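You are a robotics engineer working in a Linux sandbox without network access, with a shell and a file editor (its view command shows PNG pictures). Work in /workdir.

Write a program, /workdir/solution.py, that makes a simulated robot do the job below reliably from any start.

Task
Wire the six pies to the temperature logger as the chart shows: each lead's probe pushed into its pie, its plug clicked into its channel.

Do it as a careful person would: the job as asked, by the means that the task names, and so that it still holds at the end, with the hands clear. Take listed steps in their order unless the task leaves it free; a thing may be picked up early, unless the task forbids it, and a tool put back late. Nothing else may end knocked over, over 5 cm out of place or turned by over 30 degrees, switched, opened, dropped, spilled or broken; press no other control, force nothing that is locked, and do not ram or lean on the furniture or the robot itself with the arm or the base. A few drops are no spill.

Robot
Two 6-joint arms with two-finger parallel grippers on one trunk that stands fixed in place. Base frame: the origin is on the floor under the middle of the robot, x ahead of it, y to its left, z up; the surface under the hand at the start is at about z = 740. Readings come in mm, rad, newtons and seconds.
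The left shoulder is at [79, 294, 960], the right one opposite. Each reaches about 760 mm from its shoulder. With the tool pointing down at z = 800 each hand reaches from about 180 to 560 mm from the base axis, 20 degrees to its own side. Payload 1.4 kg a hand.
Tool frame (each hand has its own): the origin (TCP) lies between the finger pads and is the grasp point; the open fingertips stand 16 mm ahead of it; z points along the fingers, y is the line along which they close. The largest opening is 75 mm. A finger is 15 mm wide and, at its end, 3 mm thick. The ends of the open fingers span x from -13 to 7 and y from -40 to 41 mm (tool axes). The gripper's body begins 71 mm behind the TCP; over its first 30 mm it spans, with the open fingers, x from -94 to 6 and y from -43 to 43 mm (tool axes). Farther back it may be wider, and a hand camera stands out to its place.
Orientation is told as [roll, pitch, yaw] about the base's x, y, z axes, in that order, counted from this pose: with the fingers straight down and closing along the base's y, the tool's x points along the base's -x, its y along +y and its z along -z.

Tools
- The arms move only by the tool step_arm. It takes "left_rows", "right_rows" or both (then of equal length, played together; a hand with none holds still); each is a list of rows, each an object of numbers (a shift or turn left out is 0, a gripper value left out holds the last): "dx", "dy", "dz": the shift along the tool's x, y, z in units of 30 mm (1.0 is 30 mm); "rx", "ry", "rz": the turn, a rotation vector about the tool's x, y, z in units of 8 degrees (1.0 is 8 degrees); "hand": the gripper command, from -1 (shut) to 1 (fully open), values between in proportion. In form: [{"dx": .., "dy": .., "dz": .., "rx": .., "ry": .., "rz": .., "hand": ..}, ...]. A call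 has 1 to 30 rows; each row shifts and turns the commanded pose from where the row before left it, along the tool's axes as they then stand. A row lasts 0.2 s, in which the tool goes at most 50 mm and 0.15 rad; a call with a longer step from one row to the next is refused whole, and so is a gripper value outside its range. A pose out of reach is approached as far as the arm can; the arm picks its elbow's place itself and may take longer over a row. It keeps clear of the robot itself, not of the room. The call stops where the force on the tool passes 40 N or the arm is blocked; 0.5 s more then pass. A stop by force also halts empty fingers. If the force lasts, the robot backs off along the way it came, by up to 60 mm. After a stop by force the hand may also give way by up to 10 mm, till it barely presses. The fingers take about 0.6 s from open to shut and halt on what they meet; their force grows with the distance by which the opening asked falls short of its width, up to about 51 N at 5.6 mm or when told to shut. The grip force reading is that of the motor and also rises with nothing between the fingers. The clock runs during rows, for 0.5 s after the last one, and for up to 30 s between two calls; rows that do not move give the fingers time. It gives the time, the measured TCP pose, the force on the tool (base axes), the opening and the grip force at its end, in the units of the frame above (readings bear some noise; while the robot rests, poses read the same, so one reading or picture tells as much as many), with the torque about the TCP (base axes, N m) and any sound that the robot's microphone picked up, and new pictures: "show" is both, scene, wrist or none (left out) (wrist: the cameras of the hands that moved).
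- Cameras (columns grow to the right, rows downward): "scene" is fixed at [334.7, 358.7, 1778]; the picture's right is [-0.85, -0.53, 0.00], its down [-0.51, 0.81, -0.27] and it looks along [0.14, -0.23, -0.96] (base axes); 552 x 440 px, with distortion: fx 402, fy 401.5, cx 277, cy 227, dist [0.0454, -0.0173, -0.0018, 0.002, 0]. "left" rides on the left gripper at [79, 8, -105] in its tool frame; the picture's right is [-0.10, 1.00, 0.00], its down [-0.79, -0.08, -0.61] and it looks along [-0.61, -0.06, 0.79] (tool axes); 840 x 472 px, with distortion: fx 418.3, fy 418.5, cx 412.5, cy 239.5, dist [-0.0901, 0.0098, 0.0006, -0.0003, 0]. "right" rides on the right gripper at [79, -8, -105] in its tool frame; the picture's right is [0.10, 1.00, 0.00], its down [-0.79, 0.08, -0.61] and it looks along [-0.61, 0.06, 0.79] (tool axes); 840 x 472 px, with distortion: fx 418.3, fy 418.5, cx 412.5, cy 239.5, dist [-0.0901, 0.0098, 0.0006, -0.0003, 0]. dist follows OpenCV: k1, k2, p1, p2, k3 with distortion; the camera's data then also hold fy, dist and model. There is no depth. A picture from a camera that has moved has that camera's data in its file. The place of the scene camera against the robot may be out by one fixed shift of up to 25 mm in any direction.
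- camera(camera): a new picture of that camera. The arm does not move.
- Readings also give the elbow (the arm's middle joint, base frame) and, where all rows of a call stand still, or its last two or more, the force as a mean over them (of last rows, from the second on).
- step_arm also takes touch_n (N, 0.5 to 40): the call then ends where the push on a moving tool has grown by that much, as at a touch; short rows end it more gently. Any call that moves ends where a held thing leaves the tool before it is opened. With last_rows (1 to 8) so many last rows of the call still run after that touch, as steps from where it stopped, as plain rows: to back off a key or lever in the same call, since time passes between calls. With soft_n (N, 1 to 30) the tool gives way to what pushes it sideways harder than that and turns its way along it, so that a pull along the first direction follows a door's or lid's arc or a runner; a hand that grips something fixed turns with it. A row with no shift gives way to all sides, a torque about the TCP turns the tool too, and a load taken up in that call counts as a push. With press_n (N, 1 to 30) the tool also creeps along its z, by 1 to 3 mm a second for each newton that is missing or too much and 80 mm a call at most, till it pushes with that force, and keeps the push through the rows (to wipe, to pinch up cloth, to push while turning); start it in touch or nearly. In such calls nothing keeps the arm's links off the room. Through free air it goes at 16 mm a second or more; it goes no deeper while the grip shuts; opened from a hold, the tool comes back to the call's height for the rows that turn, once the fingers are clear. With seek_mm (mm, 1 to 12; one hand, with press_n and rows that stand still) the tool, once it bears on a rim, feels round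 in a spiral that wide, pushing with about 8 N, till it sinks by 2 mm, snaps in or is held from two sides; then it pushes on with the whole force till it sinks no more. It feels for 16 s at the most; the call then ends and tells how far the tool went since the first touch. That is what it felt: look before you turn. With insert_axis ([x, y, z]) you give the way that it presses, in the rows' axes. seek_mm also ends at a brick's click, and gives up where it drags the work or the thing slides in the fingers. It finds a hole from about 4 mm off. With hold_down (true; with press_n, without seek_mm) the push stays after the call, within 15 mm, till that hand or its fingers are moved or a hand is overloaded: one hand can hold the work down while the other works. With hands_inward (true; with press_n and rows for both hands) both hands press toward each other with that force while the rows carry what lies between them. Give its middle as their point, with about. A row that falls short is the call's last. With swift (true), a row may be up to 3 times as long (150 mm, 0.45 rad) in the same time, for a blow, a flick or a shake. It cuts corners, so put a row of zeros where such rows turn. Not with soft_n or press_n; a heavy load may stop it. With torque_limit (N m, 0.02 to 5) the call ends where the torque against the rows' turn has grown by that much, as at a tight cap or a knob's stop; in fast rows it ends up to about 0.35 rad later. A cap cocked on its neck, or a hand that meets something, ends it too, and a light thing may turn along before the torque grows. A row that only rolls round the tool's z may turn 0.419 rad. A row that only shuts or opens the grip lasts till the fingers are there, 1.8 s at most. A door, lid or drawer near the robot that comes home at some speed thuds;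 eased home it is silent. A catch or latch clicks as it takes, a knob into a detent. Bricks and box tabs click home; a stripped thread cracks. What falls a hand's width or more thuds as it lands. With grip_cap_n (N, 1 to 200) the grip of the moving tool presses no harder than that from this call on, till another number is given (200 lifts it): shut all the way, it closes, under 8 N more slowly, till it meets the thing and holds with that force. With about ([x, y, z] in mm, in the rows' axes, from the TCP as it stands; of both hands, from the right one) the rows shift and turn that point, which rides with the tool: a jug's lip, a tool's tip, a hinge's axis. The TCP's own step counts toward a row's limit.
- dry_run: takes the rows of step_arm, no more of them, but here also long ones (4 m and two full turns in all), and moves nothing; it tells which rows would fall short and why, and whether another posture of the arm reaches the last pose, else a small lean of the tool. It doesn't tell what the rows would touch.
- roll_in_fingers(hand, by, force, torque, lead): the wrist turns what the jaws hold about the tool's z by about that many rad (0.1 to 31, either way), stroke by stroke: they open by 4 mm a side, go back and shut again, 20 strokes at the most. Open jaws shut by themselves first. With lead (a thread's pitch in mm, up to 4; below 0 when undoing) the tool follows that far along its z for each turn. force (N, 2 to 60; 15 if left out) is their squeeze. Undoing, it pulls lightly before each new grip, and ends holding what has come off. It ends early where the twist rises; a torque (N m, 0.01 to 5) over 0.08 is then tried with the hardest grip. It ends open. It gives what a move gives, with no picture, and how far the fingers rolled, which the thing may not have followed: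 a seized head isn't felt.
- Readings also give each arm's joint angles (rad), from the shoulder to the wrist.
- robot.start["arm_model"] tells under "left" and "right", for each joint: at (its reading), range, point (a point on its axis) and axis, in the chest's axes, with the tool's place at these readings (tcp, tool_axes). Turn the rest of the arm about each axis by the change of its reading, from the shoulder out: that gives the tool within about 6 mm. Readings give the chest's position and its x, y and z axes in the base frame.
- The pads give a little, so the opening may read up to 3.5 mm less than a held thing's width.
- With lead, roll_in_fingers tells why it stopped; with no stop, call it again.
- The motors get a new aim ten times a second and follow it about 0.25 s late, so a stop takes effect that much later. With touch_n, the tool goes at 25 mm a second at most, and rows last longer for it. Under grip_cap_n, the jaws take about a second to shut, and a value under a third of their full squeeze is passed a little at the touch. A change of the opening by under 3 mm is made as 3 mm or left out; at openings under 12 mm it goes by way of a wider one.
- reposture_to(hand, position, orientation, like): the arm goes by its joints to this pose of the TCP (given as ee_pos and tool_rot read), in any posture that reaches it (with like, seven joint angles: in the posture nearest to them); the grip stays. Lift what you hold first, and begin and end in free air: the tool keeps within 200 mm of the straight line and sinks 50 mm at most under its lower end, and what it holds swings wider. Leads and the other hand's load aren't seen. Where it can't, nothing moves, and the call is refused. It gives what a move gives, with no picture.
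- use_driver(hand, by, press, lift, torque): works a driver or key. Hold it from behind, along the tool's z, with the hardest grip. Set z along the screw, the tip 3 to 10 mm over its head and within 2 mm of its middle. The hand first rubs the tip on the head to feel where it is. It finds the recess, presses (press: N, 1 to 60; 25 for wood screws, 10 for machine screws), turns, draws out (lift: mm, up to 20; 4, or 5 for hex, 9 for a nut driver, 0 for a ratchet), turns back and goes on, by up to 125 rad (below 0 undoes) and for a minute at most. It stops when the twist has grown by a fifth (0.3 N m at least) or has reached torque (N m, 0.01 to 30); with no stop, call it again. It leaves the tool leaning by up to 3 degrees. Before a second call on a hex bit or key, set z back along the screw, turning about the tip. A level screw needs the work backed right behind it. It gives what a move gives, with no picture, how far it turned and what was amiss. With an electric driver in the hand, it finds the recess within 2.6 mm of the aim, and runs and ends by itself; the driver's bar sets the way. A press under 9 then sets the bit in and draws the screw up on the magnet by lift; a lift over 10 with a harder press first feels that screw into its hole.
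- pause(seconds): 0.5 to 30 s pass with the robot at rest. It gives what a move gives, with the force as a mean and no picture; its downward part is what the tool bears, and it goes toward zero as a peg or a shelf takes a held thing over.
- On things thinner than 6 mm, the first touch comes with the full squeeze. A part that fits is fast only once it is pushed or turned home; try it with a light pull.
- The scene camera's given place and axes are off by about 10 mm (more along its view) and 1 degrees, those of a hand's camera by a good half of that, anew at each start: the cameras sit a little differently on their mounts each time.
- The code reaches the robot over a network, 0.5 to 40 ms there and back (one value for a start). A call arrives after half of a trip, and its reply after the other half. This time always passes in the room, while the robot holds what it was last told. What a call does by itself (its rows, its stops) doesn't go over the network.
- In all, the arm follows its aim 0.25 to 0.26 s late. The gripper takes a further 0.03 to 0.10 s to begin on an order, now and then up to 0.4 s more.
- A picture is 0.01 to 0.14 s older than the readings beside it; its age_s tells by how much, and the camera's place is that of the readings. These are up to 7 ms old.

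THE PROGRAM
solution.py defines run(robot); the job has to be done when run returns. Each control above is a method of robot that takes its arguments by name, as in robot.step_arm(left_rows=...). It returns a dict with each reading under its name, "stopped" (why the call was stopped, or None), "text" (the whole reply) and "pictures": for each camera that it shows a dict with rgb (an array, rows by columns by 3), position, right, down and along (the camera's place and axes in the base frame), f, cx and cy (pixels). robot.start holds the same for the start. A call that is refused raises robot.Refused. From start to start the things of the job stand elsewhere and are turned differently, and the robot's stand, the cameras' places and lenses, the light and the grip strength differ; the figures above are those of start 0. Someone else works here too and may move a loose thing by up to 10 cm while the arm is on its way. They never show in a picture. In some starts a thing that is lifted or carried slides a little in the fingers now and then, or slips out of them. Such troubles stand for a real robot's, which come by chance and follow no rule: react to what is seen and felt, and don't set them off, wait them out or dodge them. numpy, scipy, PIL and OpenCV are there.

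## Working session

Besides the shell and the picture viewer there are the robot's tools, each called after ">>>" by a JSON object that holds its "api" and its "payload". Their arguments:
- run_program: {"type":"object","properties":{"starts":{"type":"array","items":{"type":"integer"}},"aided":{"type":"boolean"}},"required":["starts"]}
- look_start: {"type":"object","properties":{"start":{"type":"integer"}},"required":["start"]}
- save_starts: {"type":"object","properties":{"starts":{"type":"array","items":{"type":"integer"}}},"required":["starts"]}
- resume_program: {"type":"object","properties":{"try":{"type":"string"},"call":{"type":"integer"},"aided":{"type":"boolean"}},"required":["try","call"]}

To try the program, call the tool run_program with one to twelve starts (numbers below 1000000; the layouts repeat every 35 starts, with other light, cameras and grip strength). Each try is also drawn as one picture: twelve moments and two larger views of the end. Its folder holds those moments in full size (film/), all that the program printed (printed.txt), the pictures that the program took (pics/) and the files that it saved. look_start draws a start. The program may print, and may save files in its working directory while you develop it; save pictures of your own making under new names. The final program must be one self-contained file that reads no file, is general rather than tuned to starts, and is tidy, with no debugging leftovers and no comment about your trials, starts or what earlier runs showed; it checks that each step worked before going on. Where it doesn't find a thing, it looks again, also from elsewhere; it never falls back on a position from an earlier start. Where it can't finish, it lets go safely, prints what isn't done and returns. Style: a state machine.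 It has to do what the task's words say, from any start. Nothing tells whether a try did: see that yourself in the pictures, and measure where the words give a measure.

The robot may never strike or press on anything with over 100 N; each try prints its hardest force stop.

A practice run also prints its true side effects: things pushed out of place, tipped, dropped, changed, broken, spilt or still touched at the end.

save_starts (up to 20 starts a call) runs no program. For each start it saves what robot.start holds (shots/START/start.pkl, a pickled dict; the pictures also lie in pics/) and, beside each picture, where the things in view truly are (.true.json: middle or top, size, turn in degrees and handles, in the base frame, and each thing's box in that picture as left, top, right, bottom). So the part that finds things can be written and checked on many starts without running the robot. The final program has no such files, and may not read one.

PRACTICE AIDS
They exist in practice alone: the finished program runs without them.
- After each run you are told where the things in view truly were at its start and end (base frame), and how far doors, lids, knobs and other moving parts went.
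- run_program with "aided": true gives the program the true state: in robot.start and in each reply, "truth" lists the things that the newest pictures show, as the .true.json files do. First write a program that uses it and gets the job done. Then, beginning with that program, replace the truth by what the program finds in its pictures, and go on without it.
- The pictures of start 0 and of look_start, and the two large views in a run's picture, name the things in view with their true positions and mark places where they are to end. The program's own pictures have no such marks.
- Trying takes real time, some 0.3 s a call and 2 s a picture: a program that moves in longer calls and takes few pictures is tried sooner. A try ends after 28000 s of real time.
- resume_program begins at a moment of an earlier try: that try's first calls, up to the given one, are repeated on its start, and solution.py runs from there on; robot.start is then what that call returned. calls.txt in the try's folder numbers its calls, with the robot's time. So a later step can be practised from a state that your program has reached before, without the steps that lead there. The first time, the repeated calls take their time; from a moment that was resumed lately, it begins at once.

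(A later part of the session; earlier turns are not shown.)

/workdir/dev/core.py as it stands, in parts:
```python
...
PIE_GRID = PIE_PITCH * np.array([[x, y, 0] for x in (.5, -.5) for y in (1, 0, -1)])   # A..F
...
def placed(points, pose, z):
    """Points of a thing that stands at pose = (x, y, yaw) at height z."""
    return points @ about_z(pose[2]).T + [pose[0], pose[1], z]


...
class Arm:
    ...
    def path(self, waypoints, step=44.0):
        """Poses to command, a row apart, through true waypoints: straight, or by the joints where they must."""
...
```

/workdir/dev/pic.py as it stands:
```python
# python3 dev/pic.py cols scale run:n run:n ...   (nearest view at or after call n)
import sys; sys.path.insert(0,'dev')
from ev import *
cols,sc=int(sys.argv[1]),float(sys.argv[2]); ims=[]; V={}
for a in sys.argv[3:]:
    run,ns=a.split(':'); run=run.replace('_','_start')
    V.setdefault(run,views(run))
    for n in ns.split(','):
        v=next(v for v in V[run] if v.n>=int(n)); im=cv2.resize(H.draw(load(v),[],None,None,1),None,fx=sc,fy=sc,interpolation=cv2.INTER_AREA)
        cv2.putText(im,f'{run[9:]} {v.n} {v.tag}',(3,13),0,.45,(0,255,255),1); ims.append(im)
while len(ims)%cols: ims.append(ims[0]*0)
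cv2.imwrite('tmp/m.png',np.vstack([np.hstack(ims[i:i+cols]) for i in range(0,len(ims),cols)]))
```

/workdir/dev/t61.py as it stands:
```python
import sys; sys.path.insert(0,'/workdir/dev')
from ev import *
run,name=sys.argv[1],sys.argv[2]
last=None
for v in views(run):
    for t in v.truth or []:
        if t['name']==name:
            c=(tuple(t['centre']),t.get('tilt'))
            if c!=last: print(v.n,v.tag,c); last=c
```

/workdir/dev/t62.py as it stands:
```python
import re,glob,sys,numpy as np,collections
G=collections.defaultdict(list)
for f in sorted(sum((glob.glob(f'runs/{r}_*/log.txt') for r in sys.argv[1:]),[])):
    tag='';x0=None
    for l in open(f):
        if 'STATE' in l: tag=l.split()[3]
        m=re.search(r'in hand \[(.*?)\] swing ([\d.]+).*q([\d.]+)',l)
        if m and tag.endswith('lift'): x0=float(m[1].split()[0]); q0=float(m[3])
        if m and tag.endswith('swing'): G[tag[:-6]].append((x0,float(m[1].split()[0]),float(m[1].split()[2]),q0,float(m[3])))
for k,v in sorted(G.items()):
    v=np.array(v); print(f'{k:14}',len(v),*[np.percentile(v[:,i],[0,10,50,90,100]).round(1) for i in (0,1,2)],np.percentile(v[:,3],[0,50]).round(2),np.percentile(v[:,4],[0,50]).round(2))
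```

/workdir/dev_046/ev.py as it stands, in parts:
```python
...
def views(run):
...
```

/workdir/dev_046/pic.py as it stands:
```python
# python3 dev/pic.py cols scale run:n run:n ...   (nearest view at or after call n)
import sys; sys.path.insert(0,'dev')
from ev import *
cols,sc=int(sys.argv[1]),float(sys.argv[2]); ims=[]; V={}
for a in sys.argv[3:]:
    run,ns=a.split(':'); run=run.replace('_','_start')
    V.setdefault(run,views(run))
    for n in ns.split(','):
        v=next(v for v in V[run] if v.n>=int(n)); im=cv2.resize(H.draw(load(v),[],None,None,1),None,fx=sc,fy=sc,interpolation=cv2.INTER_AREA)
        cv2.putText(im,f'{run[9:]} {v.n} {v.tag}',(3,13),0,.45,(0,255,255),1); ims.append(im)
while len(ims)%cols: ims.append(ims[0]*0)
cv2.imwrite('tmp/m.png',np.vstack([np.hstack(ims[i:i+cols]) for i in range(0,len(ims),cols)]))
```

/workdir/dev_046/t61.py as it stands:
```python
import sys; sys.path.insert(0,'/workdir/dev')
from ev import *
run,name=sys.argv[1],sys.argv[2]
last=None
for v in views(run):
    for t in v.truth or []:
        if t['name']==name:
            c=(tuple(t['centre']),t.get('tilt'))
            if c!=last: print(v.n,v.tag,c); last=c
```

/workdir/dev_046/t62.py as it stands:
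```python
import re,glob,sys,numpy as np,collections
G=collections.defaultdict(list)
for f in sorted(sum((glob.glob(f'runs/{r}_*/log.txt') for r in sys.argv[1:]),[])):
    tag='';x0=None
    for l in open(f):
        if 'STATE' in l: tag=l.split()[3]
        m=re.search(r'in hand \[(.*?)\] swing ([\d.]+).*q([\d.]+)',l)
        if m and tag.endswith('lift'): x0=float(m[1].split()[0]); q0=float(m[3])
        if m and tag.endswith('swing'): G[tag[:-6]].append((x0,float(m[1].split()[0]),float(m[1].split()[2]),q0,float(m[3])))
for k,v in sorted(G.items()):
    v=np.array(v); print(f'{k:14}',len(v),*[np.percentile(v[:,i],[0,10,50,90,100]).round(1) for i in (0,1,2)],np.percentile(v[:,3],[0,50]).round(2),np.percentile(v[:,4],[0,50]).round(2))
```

```bash
cd /workdir && sed -n '/blue_probe_seek/,/blue_probe_hover/p' runs/054_start553/log.txt | cut -c1-220 | head -40; sed -n '650,676p' runs/054_start553/log.txt | cut -c1-200;  python3 dev/pic.py 3 0.6 054_553:688,690,701,704,722,765,784,787,820; grep -n "^70[0-5] " runs/054_start553/trace.txt | cut -c1-250
```

```text
[684 628] STATE blue_probe_seek cpu32
[686 631] underneath -216 1.0
[686 631] underneath -178 0.9314118
[686 631] ends blue | probe [381.7 401.1 745.9] 39 q0.66 s1.12 l0.27 f1.00 True | plug [403.4 367.9 745.9] 32 q0.62 s1.09 l0.49 f1.00 True
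[688 633] underneath -214 1.0
[688 633] underneath -176 0.932133
[688 633] ends blue | probe [383.6 400.  745.9] 39 q0.77 s1.21 l0.32 f1.00 True | plug [405.4 366.7 745.9] 32 q0.76 s1.20 l0.52 f1.00 True
[688 633] STATE blue_probe_approach cpu32 [397.0, 384.0, 746.0] 90
[688 633] grasp plan [0. 0.] gap 131 room 0.69 cost 0
[688 633] grasp plan [0. 0.] gap 131 room 0.69 cost 0
[691 635] refit [-0.2 -0.3  0. ] 38.2 q0.82 seen1.00
[691 635] STATE blue_probe_pick cpu33
[691 635] landing [18.5  7.5] [13.5  4.5]
[693 636] level q0.77 pitched 9 q0.63
[693 636] refit [-0.4  0.3  0. ] 37.7 q0.77 seen0.88
[694 638] nudge left asked 6.2 left [ 0.2  0.1 -2.4] F [-2.1 -0.2  0.8]
[695 638] nudge left asked 8.4 left [-0.9 -2.1 -5.5] F [-0.9  0.4  2.6]
[696 640] nudge left asked 11.7 left [ 0.4 -0.1 -3.4] F [-1.6  1.3  6.7]
[697 640] refit [ 0.6 -1.6  0.3] 37.5 q0.78 seen1.00
[697 640] at table [ 0.2 -2.   0. ] table 740.3 lifted 0.0
[698 641] gripped 10.4
[699 642] STATE blue_probe_lift cpu33
[701 643] in hand [-0.4 -0.2 10.1] swing 90.2 skew -0.7 farther 2.5 q0.77 gain0.14 seen0.84 w10.4 needle 1.00
[701 643] STATE blue_probe_swing cpu33
[701 643] swings [1.0, 1.0, 1.0, 1.0, 1.0, 0.9, 0.9, 0.9, 0.8, 0.8, 0.8, 0.8, 0.8] 21 31 59
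[701 643] meeting [-10. 190.  35.  20.] room 0.30
[704 649] watch [ 2.2 -0.2  7.5] swing 88.8 q0.86 seen1.00 w10.4
[705 650] nudge right asked 18.4 left [-2.3  0.4 -0.5] F [-1.2 -2.8  0.5]
[707 654] nudge right asked 35.4 left [ 2.5 -7.2 -9.4] F [ 0.1  2.2 -0.1]
[708 654] watch [ 1.  -0.3  4.8] swing 56.7 q0.80 seen1.00 w11.4
[708 654] aim 54 lead 8.0 lever 5.4 slid [-1.2 -0.1 -2.7] [ 0.1  2.2 -0.1] 4.5
[709 655] nudge right asked 24.8 left [  6.6 -10.9  -8.3] F [ 0.4  2.9 -0.8]
[710 655] watch [ 0.6 -0.6  5.3] swing 44.3 q0.82 seen1.00 w11.4
[710 655] aim 33 lead 8.9 lever 5.5 slid [-1.6 -0.4 -2.2] [ 0.4  2.9 -0.8] 4.8
[711 657] nudge right asked 19.7 left [  6.9 -11.   -7.6] F [-0.4  3.4 -1.4]
[712 657] watch [-0.8 -0.8  4.2] swing 37.0 q0.83 seen1.00 w11.4
[712 657] aim 31 lead 12.3 lever 6.9 slid [-3.  -0.7 -3.3] [-0.4  3.4 -1.4] 4.9
[713 658] nudge right asked 16.8 left [ 6.9 -9.9 -6.9] F [-0.1  2.3  0.6]
[714 658] watch [-1.4 -0.9  4.1] swing 33.4 q0.80 seen1.00 w11.4
[714 658] aim 31 lead 14.3 lever 7.6 slid [-3.6 -0.7 -3.4] [-0.1  2.3  0.6] 4.5
[775 709] underneath 44 1.0
[775 709] underneath 17 0.0
[775 709] ends blue | plug [426.1 156.6 747.6] -63 q0.50 s0.61 l0.06 f0.96 False | plug [314.3 204.2 748. ] -6 q0.39 s0.55 l0.21 f0.52 False | plug [438.  120.7 752.9] -92 q0.52 s0.54 l0.06 f0.57 Fals
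[777 715] ends blue | plug [377.1 197.7 747.7] 105 q0.45 s0.63 l0.19 f0.59 True
[779 718] ends blue | plug [306.9 201.4 749.4] 11 q0.51 s0.63 l0.13 f1.00 True
[781 722] ends blue
[783 723] ends blue | plug [315.6 199.6 747.9] 9 q0.70 s0.92 l0.55 f1.00 True
[785 727] ends blue | plug [308.3 204.  753.2] 25 q0.64 s0.80 l0.42 f1.00 True
[785 727] STATE blue_plug_approach cpu46 [328.0, 192.0, 746.0] 90
[785 727] grasp plan [0. 0.] gap -15 room 0.33 cost 101
[785 727] grasp plan [0. 0.] gap -15 room 0.33 cost 101
[788 731] level q0.25 pitched 33 q0.25
[788 731] refit [ 4.1  1.3 -7.3] 16.5 q0.25 seen1.00
[788 731] grasp plan [0. 0.] gap -15 room 0.33 cost 101
[788 731] STATE blue_plug_make_room cpu47
[791 736] nudge left asked 1.6 left [ 0.2  0.2 -0.3] F [-1.2 -0.2  1.2]
[792 737] push aside 0.0 -0.9 of 33 [  0.  -13.1   0.2] [-0.1 -0.3 -0.3]
[794 738] push aside 1.5 1.4 of 33 [ -0.1 -15.4   0. ] [-2.5  3.5 -0.5]
[796 740] push aside 3.0 2.6 of 33 [  0.4 -16.6  -0.1] [-0.6  7.4  3.8]
[798 741] push aside 4.5 13.7 of 33 [  1.5 -27.7   0.3] [-1.   5.4  0. ]
[800 742] push aside 6.0 23.4 of 33 [  0.3 -37.4   0.5] [-1.5  5.2 -1.8]
[802 743] push aside 7.5 30.5 of 33 [  0.7 -44.5   1.2] [-0.5  6.9 -1.7]
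[803 744] STATE blue_plug_retreat cpu47
[809 753] match tin [-0.1  6.   0. ] 0.71 here 0.62
[811 755] match logger [ 5. -4.  0.] 0.56 here 0.37
[812 757] empty set()
[812 757] STATE choose cpu48 [328.0, 193.0, 746.0] 90
700:700 643.0 step_arm {'left_rows': 4} [416.2, 397.0, 839.7] F[-0.6, -0.3, -2.0] w10.4 g56.7 left joints allow a turn about the tool's z of: [2.443, -1.745] stops so far: 1, the hardest at 40 N
701:701 643.0 camera {'camera': 'left'}
702:702 647.4 step_arm {'left_rows': 18, 'right_rows': 18} [323.9, 270.3, 933.1] F[1.0, 1.2, -0.3] w10.4 g55.8 [228.5, 190.3, 986.4] F[0.1, -4.5, 0.5] w0.0 g39.5 left joints allow a turn about the tool's z of: [1.396, -2.967] right joints allow a tur
703:703 649.1 step_arm {'right_rows': 6} [302.5, 288.6, 942.2] F[-2.3, -5.3, 0.4] w0.0 g39.7 right joints allow a turn about the tool's z of: [2.967, -1.047] stops so far: 1, the hardest at 40 N
704:704 649.1 camera {'camera': 'right'}
705:705 650.5 step_arm {'right_rows': 3} [296.6, 288.0, 924.8] F[-1.2, -2.8, 0.5] w0.0 g39.9 right joints allow a turn about the tool's z of: [2.967, -1.047] stops so far: 1, the hardest at 40 N
```

View /workdir/tmp/m.png

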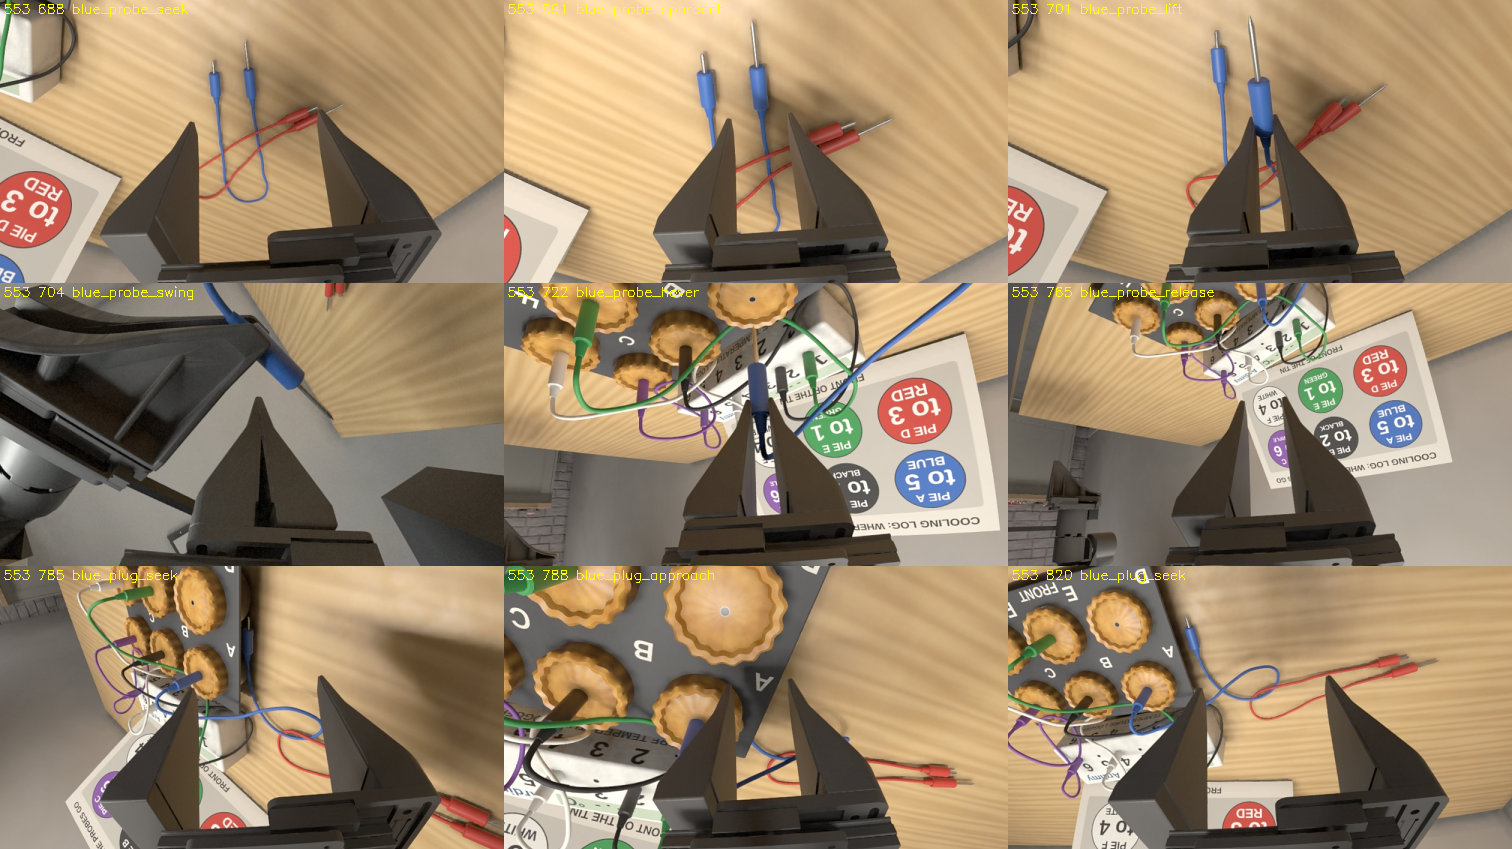

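```bash
cd /workdir && awk -F'[][ ]' '$2>=1040 && $2<=1130' runs/054_start538/log.txt | grep -v "^\[[0-9 ]*\] nudge\|as before" | cut -c1-175; grep -n "^112[2-6] " runs/054_start538/trace.txt | cut -c1-420; python3 dev/t62.py 054 | tail -15
```

```text
[1042 996] in hand [-4.2 -0.4 10.2] swing 53.4 skew 0.8 farther 5.1 q0.84 gain0.19 seen0.79 w10.2 needle 1.00
[1042 996] slipped [ 1.8  0.1 -2.5]
[1042 996] holes 4 {}
[1042 996] touch 4 miss -2.0 0.0 seen False depth 0.0 by reading [-2.3  0.5  0.7] [1.  2.4 5.9]
[1044 998] stir 0.1 [-0.1  1.5 -0.2] [ 1.3 -0.4  2.2]
[1048 1002] in hand [-4.  -0.3 10.3] swing 50.5 skew 0.7 farther 4.0 q0.84 gain0.16 seen0.78 w10.2 needle 1.00
[1048 1002] slipped [-1.7 -0.1  2.5]
[1048 1002] holes 4 {}
[1048 1002] touch 5 miss 4.0 -1.0 seen False depth 0.1 by reading [1.3 0.5 0.7] [0.9 0.5 4.2]
[1050 1004] stir 0.3 [ 0.1 -2.3 -0.1] [ 1.  -1.   3.5]
[1054 1008] in hand [-3.8 -0.3 10.3] swing 48.6 skew 0.6 farther 4.7 q0.85 gain0.17 seen0.79 w10.2 needle 1.00
[1054 1008] slipped [-1.3 -0.1  1.6]
[1054 1008] holes 4 {}
[1054 1008] touch 6 miss 6.0 -0.0 seen False depth 0.1 by reading [1.1 1.5 0.7] [-0.9  0.8  3.3]
[1056 1010] stir 0.1 [-0.4 -4.   0. ] [ 0.4 -0.8  2.7]
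[1060 1014] in hand [-3.9 -0.4 10.3] swing 50.7 skew 0.7 farther 4.5 q0.81 gain0.16 seen0.78 w10.2 needle 0.78
[1060 1014] slipped [ 1.4  0.1 -1.8]
[1060 1014] holes 4 {}
[1060 1014] touch 7 miss -4.0 1.0 seen False depth 0.2 by reading [-4.8  2.2  0.8] [-1.1  1.2  3.5]
[1062 1016] stir 0.3 [-0.4  0.1 -0.2] [ 1.2 -0.3  5.1]
[1063 1017] STATE green_probe_hover cpu44
[1063 1017] stance [-81.2   0. ] merit 0.80
[1066 1019] holes 4 {4: [0.3, -0.7]}
[1066 1019] STATE green_probe_enter cpu45
[1068 1020] in hand [-4.  -0.3 10.3] swing 49.0 skew 0.6 farther 5.2 q0.87 gain0.17 seen0.80 w10.2 needle 1.00
[1068 1020] slipped [-1.2 -0.1  1.4]
[1068 1020] holes 4 {4: [0.5, -1.6]}
[1072 1024] in hand [-4.2 -0.3 10.3] swing 51.4 skew 0.6 farther 5.1 q0.80 gain0.17 seen0.79 w10.2 needle 1.00
[1072 1024] slipped [ 1.5  0.1 -2. ]
[1072 1024] touch 0 miss -7.0 -1.9 seen True depth -0.9 by reading [-4.2 -2.  -0.9] [ 0.  -0.8  1.6]
[1072 1024] brush 0.0
[1077 1031] in hand [-4.2 -0.3 10.3] swing 50.0 skew 0.6 farther 5.5 q0.84 gain0.20 seen0.79 w10.2 needle 1.00
[1077 1031] slipped [-1.  -0.   1.2]
[1077 1031] touch 1 miss -1.7 0.4 seen True depth -0.3 by reading [ 1.4  0.3 -1.2] [-0.2  0.5  1.9]
[1079 1034] stir -0.3 [-0.9  1.2  0. ] [ 1.  -0.9  1.7]
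[1083 1037] in hand [-3.9 -0.3 10.3] swing 49.5 skew 0.6 farther 4.6 q0.80 gain0.15 seen0.79 w10.2 needle 1.00
[1083 1037] slipped [-0.2 -0.1  0.5]
[1083 1037] touch 2 miss -0.0 0.1 seen True depth 0.3 by reading [ 2.2  1.1 -0.6] [0.3 0.5 2.1]
[1085 1040] stir 0.0 [-0.3 -0.9  0.2] [2.7 0.3 2.7]
[1089 1043] in hand [-4.1 -0.3 10.3] swing 49.7 skew 0.6 farther 5.3 q0.84 gain0.17 seen0.80 w10.2 needle 1.00
[1089 1043] slipped [ 0.   0.1 -0.2]
[1089 1043] touch 3 miss 1.8 0.3 seen True depth 0.1 by reading [ 3.7  0.9 -0.8] [0.5 0.5 2.1]
[1091 1046] stir 0.1 [-0.3 -1.7  0.1] [-0.1  0.2  2. ]
[1095 1049] in hand [-3.9 -0.3 10.3] swing 49.1 skew 0.6 farther 5.1 q0.85 gain0.16 seen0.80 w10.2 needle 1.00
[1095 1049] slipped [-0.3 -0.   0.5]
[1095 1049] touch 4 miss -2.0 -0.4 seen True depth 0.2 by reading [ 0.7  0.  -0.6] [0.4 0.1 3.2]
[1097 1052] stir 0.4 [-2.6  1.2 -0.1] [-0.2  1.4  5.2]
[1101 1055] in hand [-3.3 -0.3 10.5] swing 49.4 skew 0.5 farther 1.8 q0.73 gain0.04 seen0.78 w10.2 needle 1.00
[1101 1055] touch 5 miss 10.2 0.7 seen True depth 1.4 by reading [10.1  1.   0.6] [ 1.4 -0.8  0.6]
[1103 1058] stir 4.1 [ 1.1 -0.1 -2.8] [ 2.3 -2.9  1.8]
[1105 1059] sink 4.7 [-0.7  0.4  6.4]
[1107 1060] caught 2.4 [2.4 0.2 1. ] [-2.5 -0.6 -0.3]
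[1109 1061] caught 4.2 [-1.6 -1.7  1.5] [ 2.9  0.2 -1.2]
[1111 1062] STATE green_probe_push cpu45
[1113 1064] press 8 depth 3.4 [-0.4  0.4 -0.7] [-0.7 -0.2  7.8] 3 None False
[1115 1065] press 12 depth 3.9 [-0.4  1.2 -1.1] [-0.9  1.1 11.9] 3 None False
[1117 1066] press 11 depth 3.7 [ 2.7  1.  -1.1] [-1.3  1.  11.6] 2 None False 3 180
[1119 1067] press 11 depth 4.3 [ 1.6  1.4 -1.8] [-0.5  0.6 13.2] 2 None False 3 240
[1121 1068] press 11 depth 4.5 [-3.   0.8 -2.4] [-1.7 -0.4  8.9] 2 None False 3 300
[1123 1069] press 11 depth 4.4 [-3.7 -2.4 -1.7] [-1.6  2.  14.3] 2 None False 3 360
[1125 1070] RESYNC left stopped in row 2 (left hand): the force on the tool passed its limit at 140 N (the readings are from after the stop); the commanded pose is now the mea
[1125 1070] press 11 depth -3.8 [-10.1 -17.4   5.9] [-2.7  2.1  0.8] 2 stopped in row 2 (left hand): the force on the tool passed its limit at 140 N (the readings are from aft
[1127 1071] in step left [ 1.6  2.1 -1.8]
[1127 1071] TROUBLE the green probe has left the fingers
[1127 1071] STATE green_probe_recover cpu45 [277.0, 169.0, 826.0] 7
[1129 1072] STATE green_probe_regrip cpu45
1122:1122 1067.6 dry_run {'left_rows': 2} every row is in reach
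1123:1123 1068.6 step_arm {'left_rows': 2} [299.4, 106.8, 847.9] F[-1.6, 2.0, 14.3] w10.2 g55.1 left joints allow a turn about the tool's z of: [1.222, -3.142]
1124:1124 1068.6 dry_run {'left_rows': 2} every row is in reach
1125:1125 1069.5 step_arm {'left_rows': 2} [293.0, 91.8, 855.5] F[-2.7, 2.1, 0.8] w1.9 g51.1 left joints allow a turn about the tool's z of: [1.222, -2.967] stops so far: 1, the hardest at 140 N stopped in row 2 (left hand): the force on the tool passed its limit at 140 N (the readings are from after the stop); the commanded pose is now the measured one
1126:1126 1070.5 step_arm {'left_rows': 2} [294.4, 94.5, 854.8] F[-0.6, 0.7, -0.6] w1.9 g51.8 left joints allow a turn about the tool's z of: [1.222, -3.142] stops so far: 1, the hardest at 140 N
black_plug     13 [-4.2 -2.3  0.4  1.6  2.2] [-1.4 -0.1  1.   2.8  3.5] [ 6.4  6.9  8.8  9.9 10.3] [0.53 0.74] [0.7  0.77]
black_probe    12 [-2.2 -1.8 -0.2  0.3  0.6] [-1.2 -0.7  0.   0.6  2.8] [ 8.6  8.9 10.  10.9 12.9] [0.67 0.86] [0.66 0.75]
blue_plug      11 [-1.1 -0.4  0.3  0.9  1. ] [0.  0.  1.3 3.1 3.2] [ 5.8  6.7  8.4 10.5 10.6] [0.64 0.7 ] [0.56 0.64]
blue_probe     12 [-4.4 -2.8 -0.2  0.7  1.2] [-2.  -0.9 -0.2  1.6  1.7] [ 6.   7.2  9.7 11.  12.4] [0.56 0.72] [0.57 0.71]
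green_plug     13 [-2.5 -1.  -0.1  0.7  1.1] [-4.1 -2.  -0.7  0.2  3.5] [ 9.5 10.2 10.9 12.8 13.5] [0.62 0.8 ] [0.68 0.79]
green_probe    12 [-2.4 -2.1 -0.4  0.4  0.5] [-2.3 -1.4 -0.3  0.7  1.8] [ 6.9  8.1 10.  10.8 11.1] [0.61 0.74] [0.73 0.8 ]
purple_plug    12 [-2.4 -1.2  0.   0.8  1. ] [-1.7 -1.   0.8  1.3  1.6] [ 8.4  8.8  9.5 10.6 12.3] [0.54 0.65] [0.59 0.68]
purple_probe   12 [-6.2 -3.8 -0.4  0.5  1.1] [-1.2 -0.8 -0.2  1.8  2.3] [ 7.9  8.8  9.6 10.4 11.7] [0.58 0.67] [0.59 0.66]
red_plug       13 [-1.7 -1.3  0.   1.3  1.6] [-1.8 -1.   0.4  1.8  1.9] [ 7.3  8.5  9.8 10.5 11.8] [0.69 0.79] [0.6  0.74]
red_probe      11 [-1.4 -1.1 -0.4  0.8  1. ] [-1.4 -1.2  0.9  2.3  3.1] [ 5.4  6.   9.7 10.7 11.9] [0.63 0.8 ] [0.62 0.75]
white_plug     12 [-2.4 -1.1  0.2  0.8  1.3] [-2.8 -1.4  0.4  1.8  1.9] [ 5.4  5.6  8.9  9.9 11.4] [0.54 0.68] [0.42 0.52]
white_probe    13 [-2.1 -1.7 -0.3  0.3  1.4] [-3.7  0.   0.9  2.1  4.3] [ 1.3  7.   8.4 10.2 10.9] [0.36 0.59] [0.44 0.54]
```

```bash
cd /workdir && sed -n '/green_probe_lift/,/green_probe_push/p' runs/054_start538/log.txt | grep -v "^\[[0-9 ]*\] nudge\|as before" | head -32 | cut -c1-175; python3 dev/t61.py 054_start538 "green probe" | sed -n '8,44p' | tr '\n' ';' | sed 's/green_probe_//g; s/\.0//g'; python3 - <<'E'
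import sys; sys.path.insert(0,'/workdir/dev')
import os; os.chdir('/workdir')
from ev import *
vs=views('054_start538')
for v in vs:
    if v.n in (1101,):
        print(v.tin, placed(PIE_GRID,v.tin,0))
        for t in v.truth: print(t['name'],t['centre'],t.get('tilt'))
E
```

```text
[895 846] STATE green_probe_lift cpu39
[897 848] in hand [-5.5 -0.3 10.1] swing 89.1 skew 0.2 farther 2.7 q0.57 gain0.01 seen0.79 w10.6 needle 1.00
[897 848] TROUBLE the green probe sits too near the edge of the pads
[897 848] STATE green_probe_recover cpu39 [355.0, 328.0, 830.0] 90
[912 864] STATE green_probe_retreat cpu39
[918 871] match tin [0.  1.5 0. ] 0.77 here 0.77
[920 873] match logger [ 1.6 -1.4  0. ] 0.52 here 0.52
[921 875] empty set()
[921 875] STATE choose cpu40 [354.0, 324.0, 746.0] 90
[921 875] STATE green_probe_seek cpu40
[923 876] ends green | probe [370.2 317.  745.9] -12 q0.67 s1.10 l0.69 f1.00 True
[925 877] ends green | probe [369.5 318.5 745.9] -12 q0.76 s1.17 l0.68 f1.00 True
[925 877] STATE green_probe_approach cpu40 [354.0, 324.0, 746.0] 90
[925 877] grasp plan [0. 0.] gap 28 room 0.61 cost 0
[925 877] grasp plan [0. 0.] gap 28 room 0.61 cost 0
[928 879] refit [-1.1 -0.3  0. ] -12.1 q0.82 seen1.00
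[928 879] STATE green_probe_pick cpu40
[928 879] landing [18.5 18.5] [11. 11.]
[930 880] level q0.76 pitched 4 q0.70
[930 880] refit [ 1.6 -0.3  0. ] -11.7 q0.76 seen1.00
[934 884] refit [-0.9  1.2  1.9] -11.5 q0.80 seen1.00
[934 884] at table [1.6 1.3 0. ] table 741.9 lifted 0.0
[937 886] refit [ 0.4 -0.7  0. ] -11.7 q0.79 seen1.00
[937 886] at table [-0.4 -0.4  0. ] table 742.0 lifted 0.0
[938 887] gripped 10.2
[939 888] STATE green_probe_lift cpu41
[941 889] in hand [-2.4 -0.1 10.1] swing 90.4 skew 0.3 farther 3.7 q0.61 gain0.03 seen0.80 w10.2 needle 1.00
[941 889] STATE green_probe_swing cpu41
[941 889] swings [1.0, 1.0, 1.0, 1.0, 0.9, 0.9, 0.8, 0.8, 0.8, 0.8, 0.8, 0.8, 0.8] 21 31 59
[941 889] meeting [-10. 190.  35.  20.] room 0.35
[944 895] watch [3.2 0.3 9.6] swing 90.6 q0.92 seen1.00 w10.2
[948 899] watch [1.9 0.2 7.8] swing 59.9 q0.91 seen1.00 w11.2
872 green_plug_release ((357, 338, 746), 90);885 pick ((357, 337, 746), 90);889 pick ((356, 335, 746), 90);893 pick ((355, 333, 746), 90);897 lift ((355, 328, 830), 90);918 retreat ((354, 324, 746), 90);941 lift ((353, 325, 832), 90);944 swing ((315, 285, 916), 71);948 swing ((319, 278, 907), 44);950 swing ((325, 272, 903), 27);952 swing ((327, 271, 903), 24);960 hover ((303, 89, 856), 2);962 enter ((303, 93, 843), 2);966 enter ((305, 88, 830), 2);971 enter ((303, 88, 830), 1);977 enter ((304, 87, 830), 1);983 enter ((306, 87, 830), 1);989 enter ((306, 82, 830), 1);995 enter ((304, 89, 830), 0);1001 enter ((302, 93, 830), 0);1007 enter ((307, 80, 830), 0);1013 hover ((306, 87, 846), 15);1015 enter ((304, 86, 840), 16);1019 enter ((306, 78, 828), 18);1024 enter ((301, 85, 828), 17);1030 enter ((301, 86, 828), 17);1036 enter ((301, 88, 828), 18);1042 enter ((303, 84, 828), 18);1048 enter ((302, 91, 828), 17);1054 enter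 ((300, 92, 828), 17);1060 enter ((300, 82, 828), 17);1066 hover ((305, 86, 848), 14);1068 enter ((302, 87, 840), 13);1072 enter ((305, 81, 829), 12);1077 enter ((302, 88, 829), 12);1083 enter ((302, 89, 829), 12);1089 enter ((302, 91, 829), 12);[344.8  86.4  -0.7] [[386.7 167.9   0. ]
 [385.8  85.9   0. ]
 [384.8   3.9   0. ]
 [304.7 168.9   0. ]
 [303.8  86.9   0. ]
 [302.8   4.9   0. ]]
red lead [372.0, 471.0, 743.0] None
red probe [250.0, 527.0, 746.0] 90
red plug [245.0, 489.0, 746.0] 90
blue lead [511.0, 406.0, 743.0] None
blue probe [385.0, 449.0, 746.0] 89
blue plug [383.0, 412.0, 746.0] 90
green lead [392.0, 165.0, 838.0] None
green probe [301.0, 97.0, 828.0] 11
green plug [479.0, 189.0, 807.0] 0
black lead [461.0, 88.0, 823.0] None
black probe [385.0, 90.0, 798.0] 0
black plug [481.0, 153.0, 807.0] 0
white lead [423.0, 73.0, 823.0] None
white probe [303.0, 8.0, 798.0] 0
white plug [484.0, 81.0, 807.0] 0
purple lead [441.0, 19.0, 821.0] None
```

```bash
cd /workdir && python3 - <<'E'
import cv2,glob,numpy as np
fs=[f for f in sorted(glob.glob('runs/054_start538/dbg/*_touch.png')+glob.glob('runs/054_start538/dbg/*_aim.png')) if 1060<int(f.split('/')[-1][:4])<1110]
ims=[cv2.imread(f)[:400,110:410] for f in fs]
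for im,f in zip(ims,fs): cv2.putText(im,f.split('/')[-1],(3,390),0,.5,(0,255,255),1)
print(len(ims))
while len(ims)%4: ims.append(ims[0]*0)
cv2.imwrite('tmp/m.png',np.vstack([np.hstack(ims[i:i+4]) for i in range(0,len(ims),4)]))
E
```

```text
7
```

View /workdir/tmp/m.png

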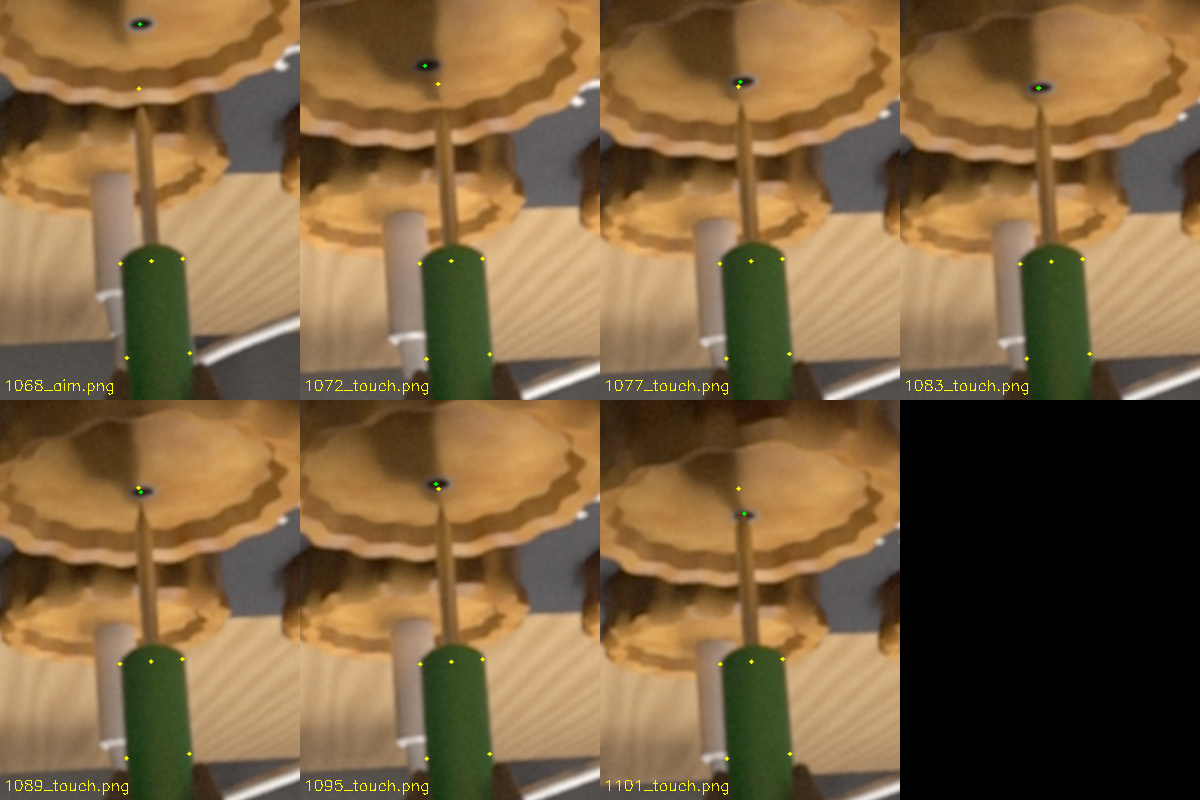

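```bash
cd /workdir && awk -F'[][ ]' '$2>=950 && $2<=1016' runs/054_start538/log.txt | grep  "in hand\|touch\|watch\|slipped" | cut -c1-135; echo; awk -F'[][ ]' '$2>=270 && $2<=345' runs/054_start538/log.txt | grep  "in hand\|touch\|watch\|slipped" | cut -c1-135 | head -30; grep -c "\] slipped" runs/054*/log.txt runs/046*/log.txt | tr '\n' ' '
```

```text
[950 900] watch [1.2 0.4 7.9] swing 39.4 q0.76 seen1.00 w11.2
[952 902] watch [1.2 0.3 7.5] swing 34.7 q0.74 seen1.00 w11.2
[955 904] watch [2.9 0.7 8.1] swing 35.5 q0.76 seen1.00 w10.2
[957 909] in hand [-2.3 -0.3 10.8] swing 36.2 skew -0.0 farther 4.5 q0.86 gain0.27 seen0.81 w10.2 needle 1.00
[962 912] in hand [-2.2 -0.3 10.8] swing 36.9 skew 0.1 farther 2.3 q0.81 gain0.13 seen0.81 w10.2 needle 1.00
[966 916] in hand [-3.  -0.3 10.6] swing 40.1 skew 0.0 farther 3.8 q0.84 gain0.16 seen0.81 w10.2 needle 1.00
[966 916] slipped [ 2.6  0.1 -2.8]
[966 916] touch 0 miss -1.8 -1.6 seen True depth -0.9 by reading [ 0.6 -1.9 -0.9] [1.3 0.1 6. ]
[971 923] in hand [-3.7 -0.3 10.4] swing 44.0 skew 0.1 farther 5.2 q0.82 gain0.18 seen0.80 w10.2 needle 1.00
[971 923] slipped [ 2.4  0.1 -3. ]
[971 923] touch 1 miss 1.5 0.3 seen True depth -2.1 by reading [ 4.4  0.6 -2.1] [ 1.  -0.5  4.3]
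[977 929] in hand [-4.2 -0.3 10.2] swing 46.9 skew 0.2 farther 5.6 q0.81 gain0.21 seen0.80 w10.2 needle 1.00
[977 929] slipped [ 1.8  0.1 -2.4]
[977 929] touch 2 miss 1.6 0.1 seen True depth -3.1 by reading [ 5.9  0.2 -3.1] [ 1.1 -0.2  3.8]
[983 935] in hand [-4.1 -0.3 10.3] swing 47.5 skew 0.2 farther 5.4 q0.81 gain0.24 seen0.80 w10.2 needle 1.00
[983 935] slipped [ 0.6 -0.  -0.5]
[983 935] touch 3 miss 1.5 -1.0 seen True depth -2.8 by reading [ 6.  -0.9 -2.8] [-0.7 -0.3  3.4]
[989 942] in hand [-4.3 -0.3 10.2] swing 49.1 skew 0.2 farther 5.5 q0.82 gain0.22 seen0.79 w10.2 needle 1.00
[989 942] slipped [ 0.9  0.  -1.3]
[989 942] touch 4 miss -2.0 0.8 seen True depth -3.4 by reading [ 3.3  0.8 -3.4] [-3.1  2.4  4. ]
[995 948] in hand [-4.  -0.3 10.3] swing 46.2 skew 0.1 farther 5.4 q0.82 gain0.25 seen0.80 w10.2 needle 1.00
[995 948] slipped [-1.8 -0.1  2.4]
[995 948] touch 5 miss 3.8 -0.7 seen True depth -2.1 by reading [ 6.9 -0.5 -2.1] [-2.9 -0.1  4.3]
[1001 954] in hand [-4.3 -0.3 10.2] swing 47.4 skew 0.3 farther 6.4 q0.84 gain0.25 seen0.81 w10.2 needle 1.00
[1001 954] slipped [ 0.6  0.2 -1.1]
[1001 954] touch 6 miss 7.1 -1.7 seen True depth -2.8 by reading [11.6 -0.5 -2.8] [ 0.3 -0.3  4.7]
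[1007 960] in hand [-4.2 -0.3 10.2] swing 52.2 skew 0.6 farther 5.1 q0.79 gain0.27 seen0.80 w10.2 needle 1.00
[1007 960] slipped [ 3.5  0.4 -4. ]
[1007 960] touch 7 miss -1.9 1.1 seen True depth -4.1 by reading [ 3.9  0.3 -4.1] [-2.6  1.   5.1]
[1015 966] in hand [-4.3 -0.3 10.2] swing 53.5 skew 0.7 farther 5.2 q0.86 gain0.15 seen0.79 w10.2 needle 1.00
[1015 966] slipped [ 0.7  0.1 -1.2]

[273 264] in hand [4.2 0.2 1.3] swing 32.7 skew 1.3 farther -4.5 q0.37 gain0.03 seen0.70 w9.9 needle 1.00
[277 268] in hand [8.6 0.  2.4] swing 27.9 skew 1.6 farther -7.2 q0.39 gain0.05 seen0.71 w9.9 needle 1.00
[277 268] touch 0 miss 0.3 0.9 seen True depth 3.6 by reading [-1.9  1.   3.6] [0.  0.6 0.7]
[282 275] in hand [8.7 0.1 2.5] swing 27.4 skew 1.5 farther -7.6 q0.40 gain0.06 seen0.74 w9.9 needle 1.00
[282 275] touch 1 miss -0.0 1.9 seen True depth 3.8 by reading [-2.3  2.5  3.8] [0.7 1.3 3.8]
[290 282] in hand [4.7 0.6 1.4] swing 28.6 skew 0.8 farther 1.6 q0.39 gain0.05 seen0.77 w9.9 needle 1.00
[290 282] touch 2 miss -0.3 -0.7 seen True depth 3.9 by reading [-2.4  2.4  3.9] [-0.3  0.3  3.4]
[298 289] in hand [7.  0.2 2. ] swing 31.2 skew 1.0 farther -4.6 q0.40 gain0.06 seen0.74 w9.9 needle 1.00
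[298 289] touch 3 miss 2.7 -0.7 seen True depth 3.9 by reading [-1.   2.7  3.9] [1.6 2.9 4.9]
[308 298] in hand [ 5.2 -0.1  1.6] swing 30.6 skew 1.4 farther -6.3 q0.37 gain-0.00 seen0.65 w9.6 needle 1.00
[308 298] touch 4 miss -1.4 1.9 seen True depth 5.0 by reading [-4.   1.2  5. ] [-1.3  0.2  4.2]
[316 303] in hand [6.1 0.1 1.8] swing 29.8 skew 0.7 farther -3.7 q0.35 gain0.01 seen0.71 w9.6 needle 1.00
[316 303] touch 5 miss 5.4 -1.6 seen True depth 4.6 by reading [1.  0.2 4.6] [0.1 0.4 3.1]
[328 313] in hand [6.4 0.  1.9] swing 29.9 skew 0.8 farther -7.1 q0.34 gain-0.02 seen0.69 w9.6 needle 1.00
[328 313] touch 6 miss 9.6 -1.1 seen True depth 5.3 by reading [4.6 2.1 5.3] [-1.1  0.8  5. ]
[336 319] in hand [6.  0.  1.8] swing 29.4 skew 0.8 farther -7.1 q0.35 gain-0.00 seen0.65 w9.6 needle 1.00
[336 319] touch 7 miss -4.4 2.3 seen True depth 5.7 by reading [-8.4  2.   5.7] [-0.3  1.4  3.4]
[342 323] in hand [ 4.6 -0.5  1.4] swing 31.2 skew 1.1 farther -0.1 q0.38 gain0.02 seen0.69 w9.6 needle 1.00
runs/054_start525/log.txt:5 runs/054_start528/log.txt:5 runs/054_start531/log.txt:2 runs/054_start532/log.txt:5 runs/054_start536/log.txt:6 runs/054_start538/log.txt:25 runs/054_start544/log.txt:9 runs/054_start547/log.txt:4 runs/054_start553/log.txt:2 runs/054_start556/log.txt:3 runs/054_start557/log.txt:3 runs/054_start592/log.txt:3 runs/046_start491/log.txt:1 runs/046_start492/log.txt:12 runs/046_start493/log.txt:10 runs/046_start494/log.txt:1 runs/046_start497/log.txt:4 runs/046_start501/log.txt:2 runs/046_start508/log.txt:8 runs/046_start511/log.txt:7 runs/046_start512/log.txt:12 runs/046_start516/log.txt:2 runs/046_start519/log.txt:9 runs/046_start522/log.txt:4 
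```

```bash
cd /workdir && sed -n '/white_probe_approach/,/white_probe_enter/p' runs/054_start538/log.txt | grep -v "^\[[0-9 ]*\] nudge\|as before\|aim" | head -32 | cut -c1-150; python3 - <<'E'
import cv2,glob,numpy as np
fs=[f for f in sorted(glob.glob('runs/054_start538/dbg/*.png')) if 238<int(f.split('/')[-1][:4])<291 and not f.endswith('ends.png')]
ims=[cv2.resize(cv2.imread(f),(300,300),interpolation=cv2.INTER_AREA) for f in fs]
for im,f in zip(ims,fs): cv2.putText(im,f.split('/')[-1],(3,290),0,.5,(0,255,255),1)
print(len(ims))
while len(ims)%5: ims.append(ims[0]*0)
cv2.imwrite('tmp/m.png',np.vstack([np.hstack(ims[i:i+5]) for i in range(0,len(ims),5)]))
E
```

```text
[237 229] STATE white_probe_approach cpu14 [345.0, -110.0, 752.0] 74
[237 229] grasp plan [8. 0.] gap 9 room 0.63 cost 3
[237 229] grasp plan [8. 0.] gap 9 room 0.63 cost 3
[240 231] level q0.39 pitched 18 q0.52
[240 231] refit [-0.6 -2.5 11.2] 50.0 q0.52 seen1.00
[240 231] grasp plan [0. 0.] gap 14 room 0.63 cost 0
[243 232] level q0.51 pitched 18 q0.72
[243 232] refit [ 0.4 -0.1  0.1] 49.7 q0.72 seen1.00
[243 232] STATE white_probe_pick cpu15
[243 232] landing [18. 18.] [11. 11.]
[245 234] level q0.64 pitched 16 q0.83
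[245 234] refit [-0.4  1.8 -1.6] 49.9 q0.83 seen1.00
[249 238] level q0.69 pitched 13 q0.65
[249 238] refit [ 2.2  1.7 -8.4] 50.6 q0.69 seen1.00
[249 238] at table [-2.7 -0.1  0.1] table 741.2 lifted 0.0
[252 240] refit [ 0.4 -0.9 -0.4] 50.0 q0.75 seen1.00
[252 240] at table [ 0.4 -0.5  0. ] table 740.8 lifted 0.0
[253 241] gripped 10.2
[254 242] STATE white_probe_lift cpu15
[256 243] in hand [ 1.4  0.7 10.1] swing 91.0 skew -0.2 farther -2.4 q0.75 gain0.11 seen0.78 w9.9 needle 1.00
[256 243] STATE white_probe_swing cpu15
[256 243] swings [1.0, 1.0, 1.0, 1.0, 1.0, 1.0, 1.0, 0.9, 0.9, 0.9, 0.8, 0.8, 0.8] 21 31 59
[256 243] meeting [-10. 190.  35.  20.] room 0.32
[259 249] watch [ 4.8  1.1 -2.2] swing 74.7 q0.75 seen1.00 w9.9
[263 253] watch [ 4.6  1.8 -4.7] swing 34.1 q0.82 seen1.00 w10.9
[266 256] watch [ 5.8  1.9 -5.8] swing 34.1 q0.85 seen1.00 w9.9
[268 261] in hand [4.3 0.3 1.3] swing 31.6 skew 1.3 farther -12.6 q0.51 gain0.14 seen0.70 w9.9 needle 1.00
[268 261] STATE white_probe_hover cpu16
[268 261] stance [51.5  0. ] merit 1.00
[271 263] holes 5 {2: [-0.4, -0.4], 3: [-0.7, -1.5], 4: [-0.4, -1.3], 5: [-0.1, -0.9]}
[271 263] STATE white_probe_enter cpu16
[469 456] STATE white_probe_approach cpu22 [336.0, -133.0, 747.0] 82
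18
```

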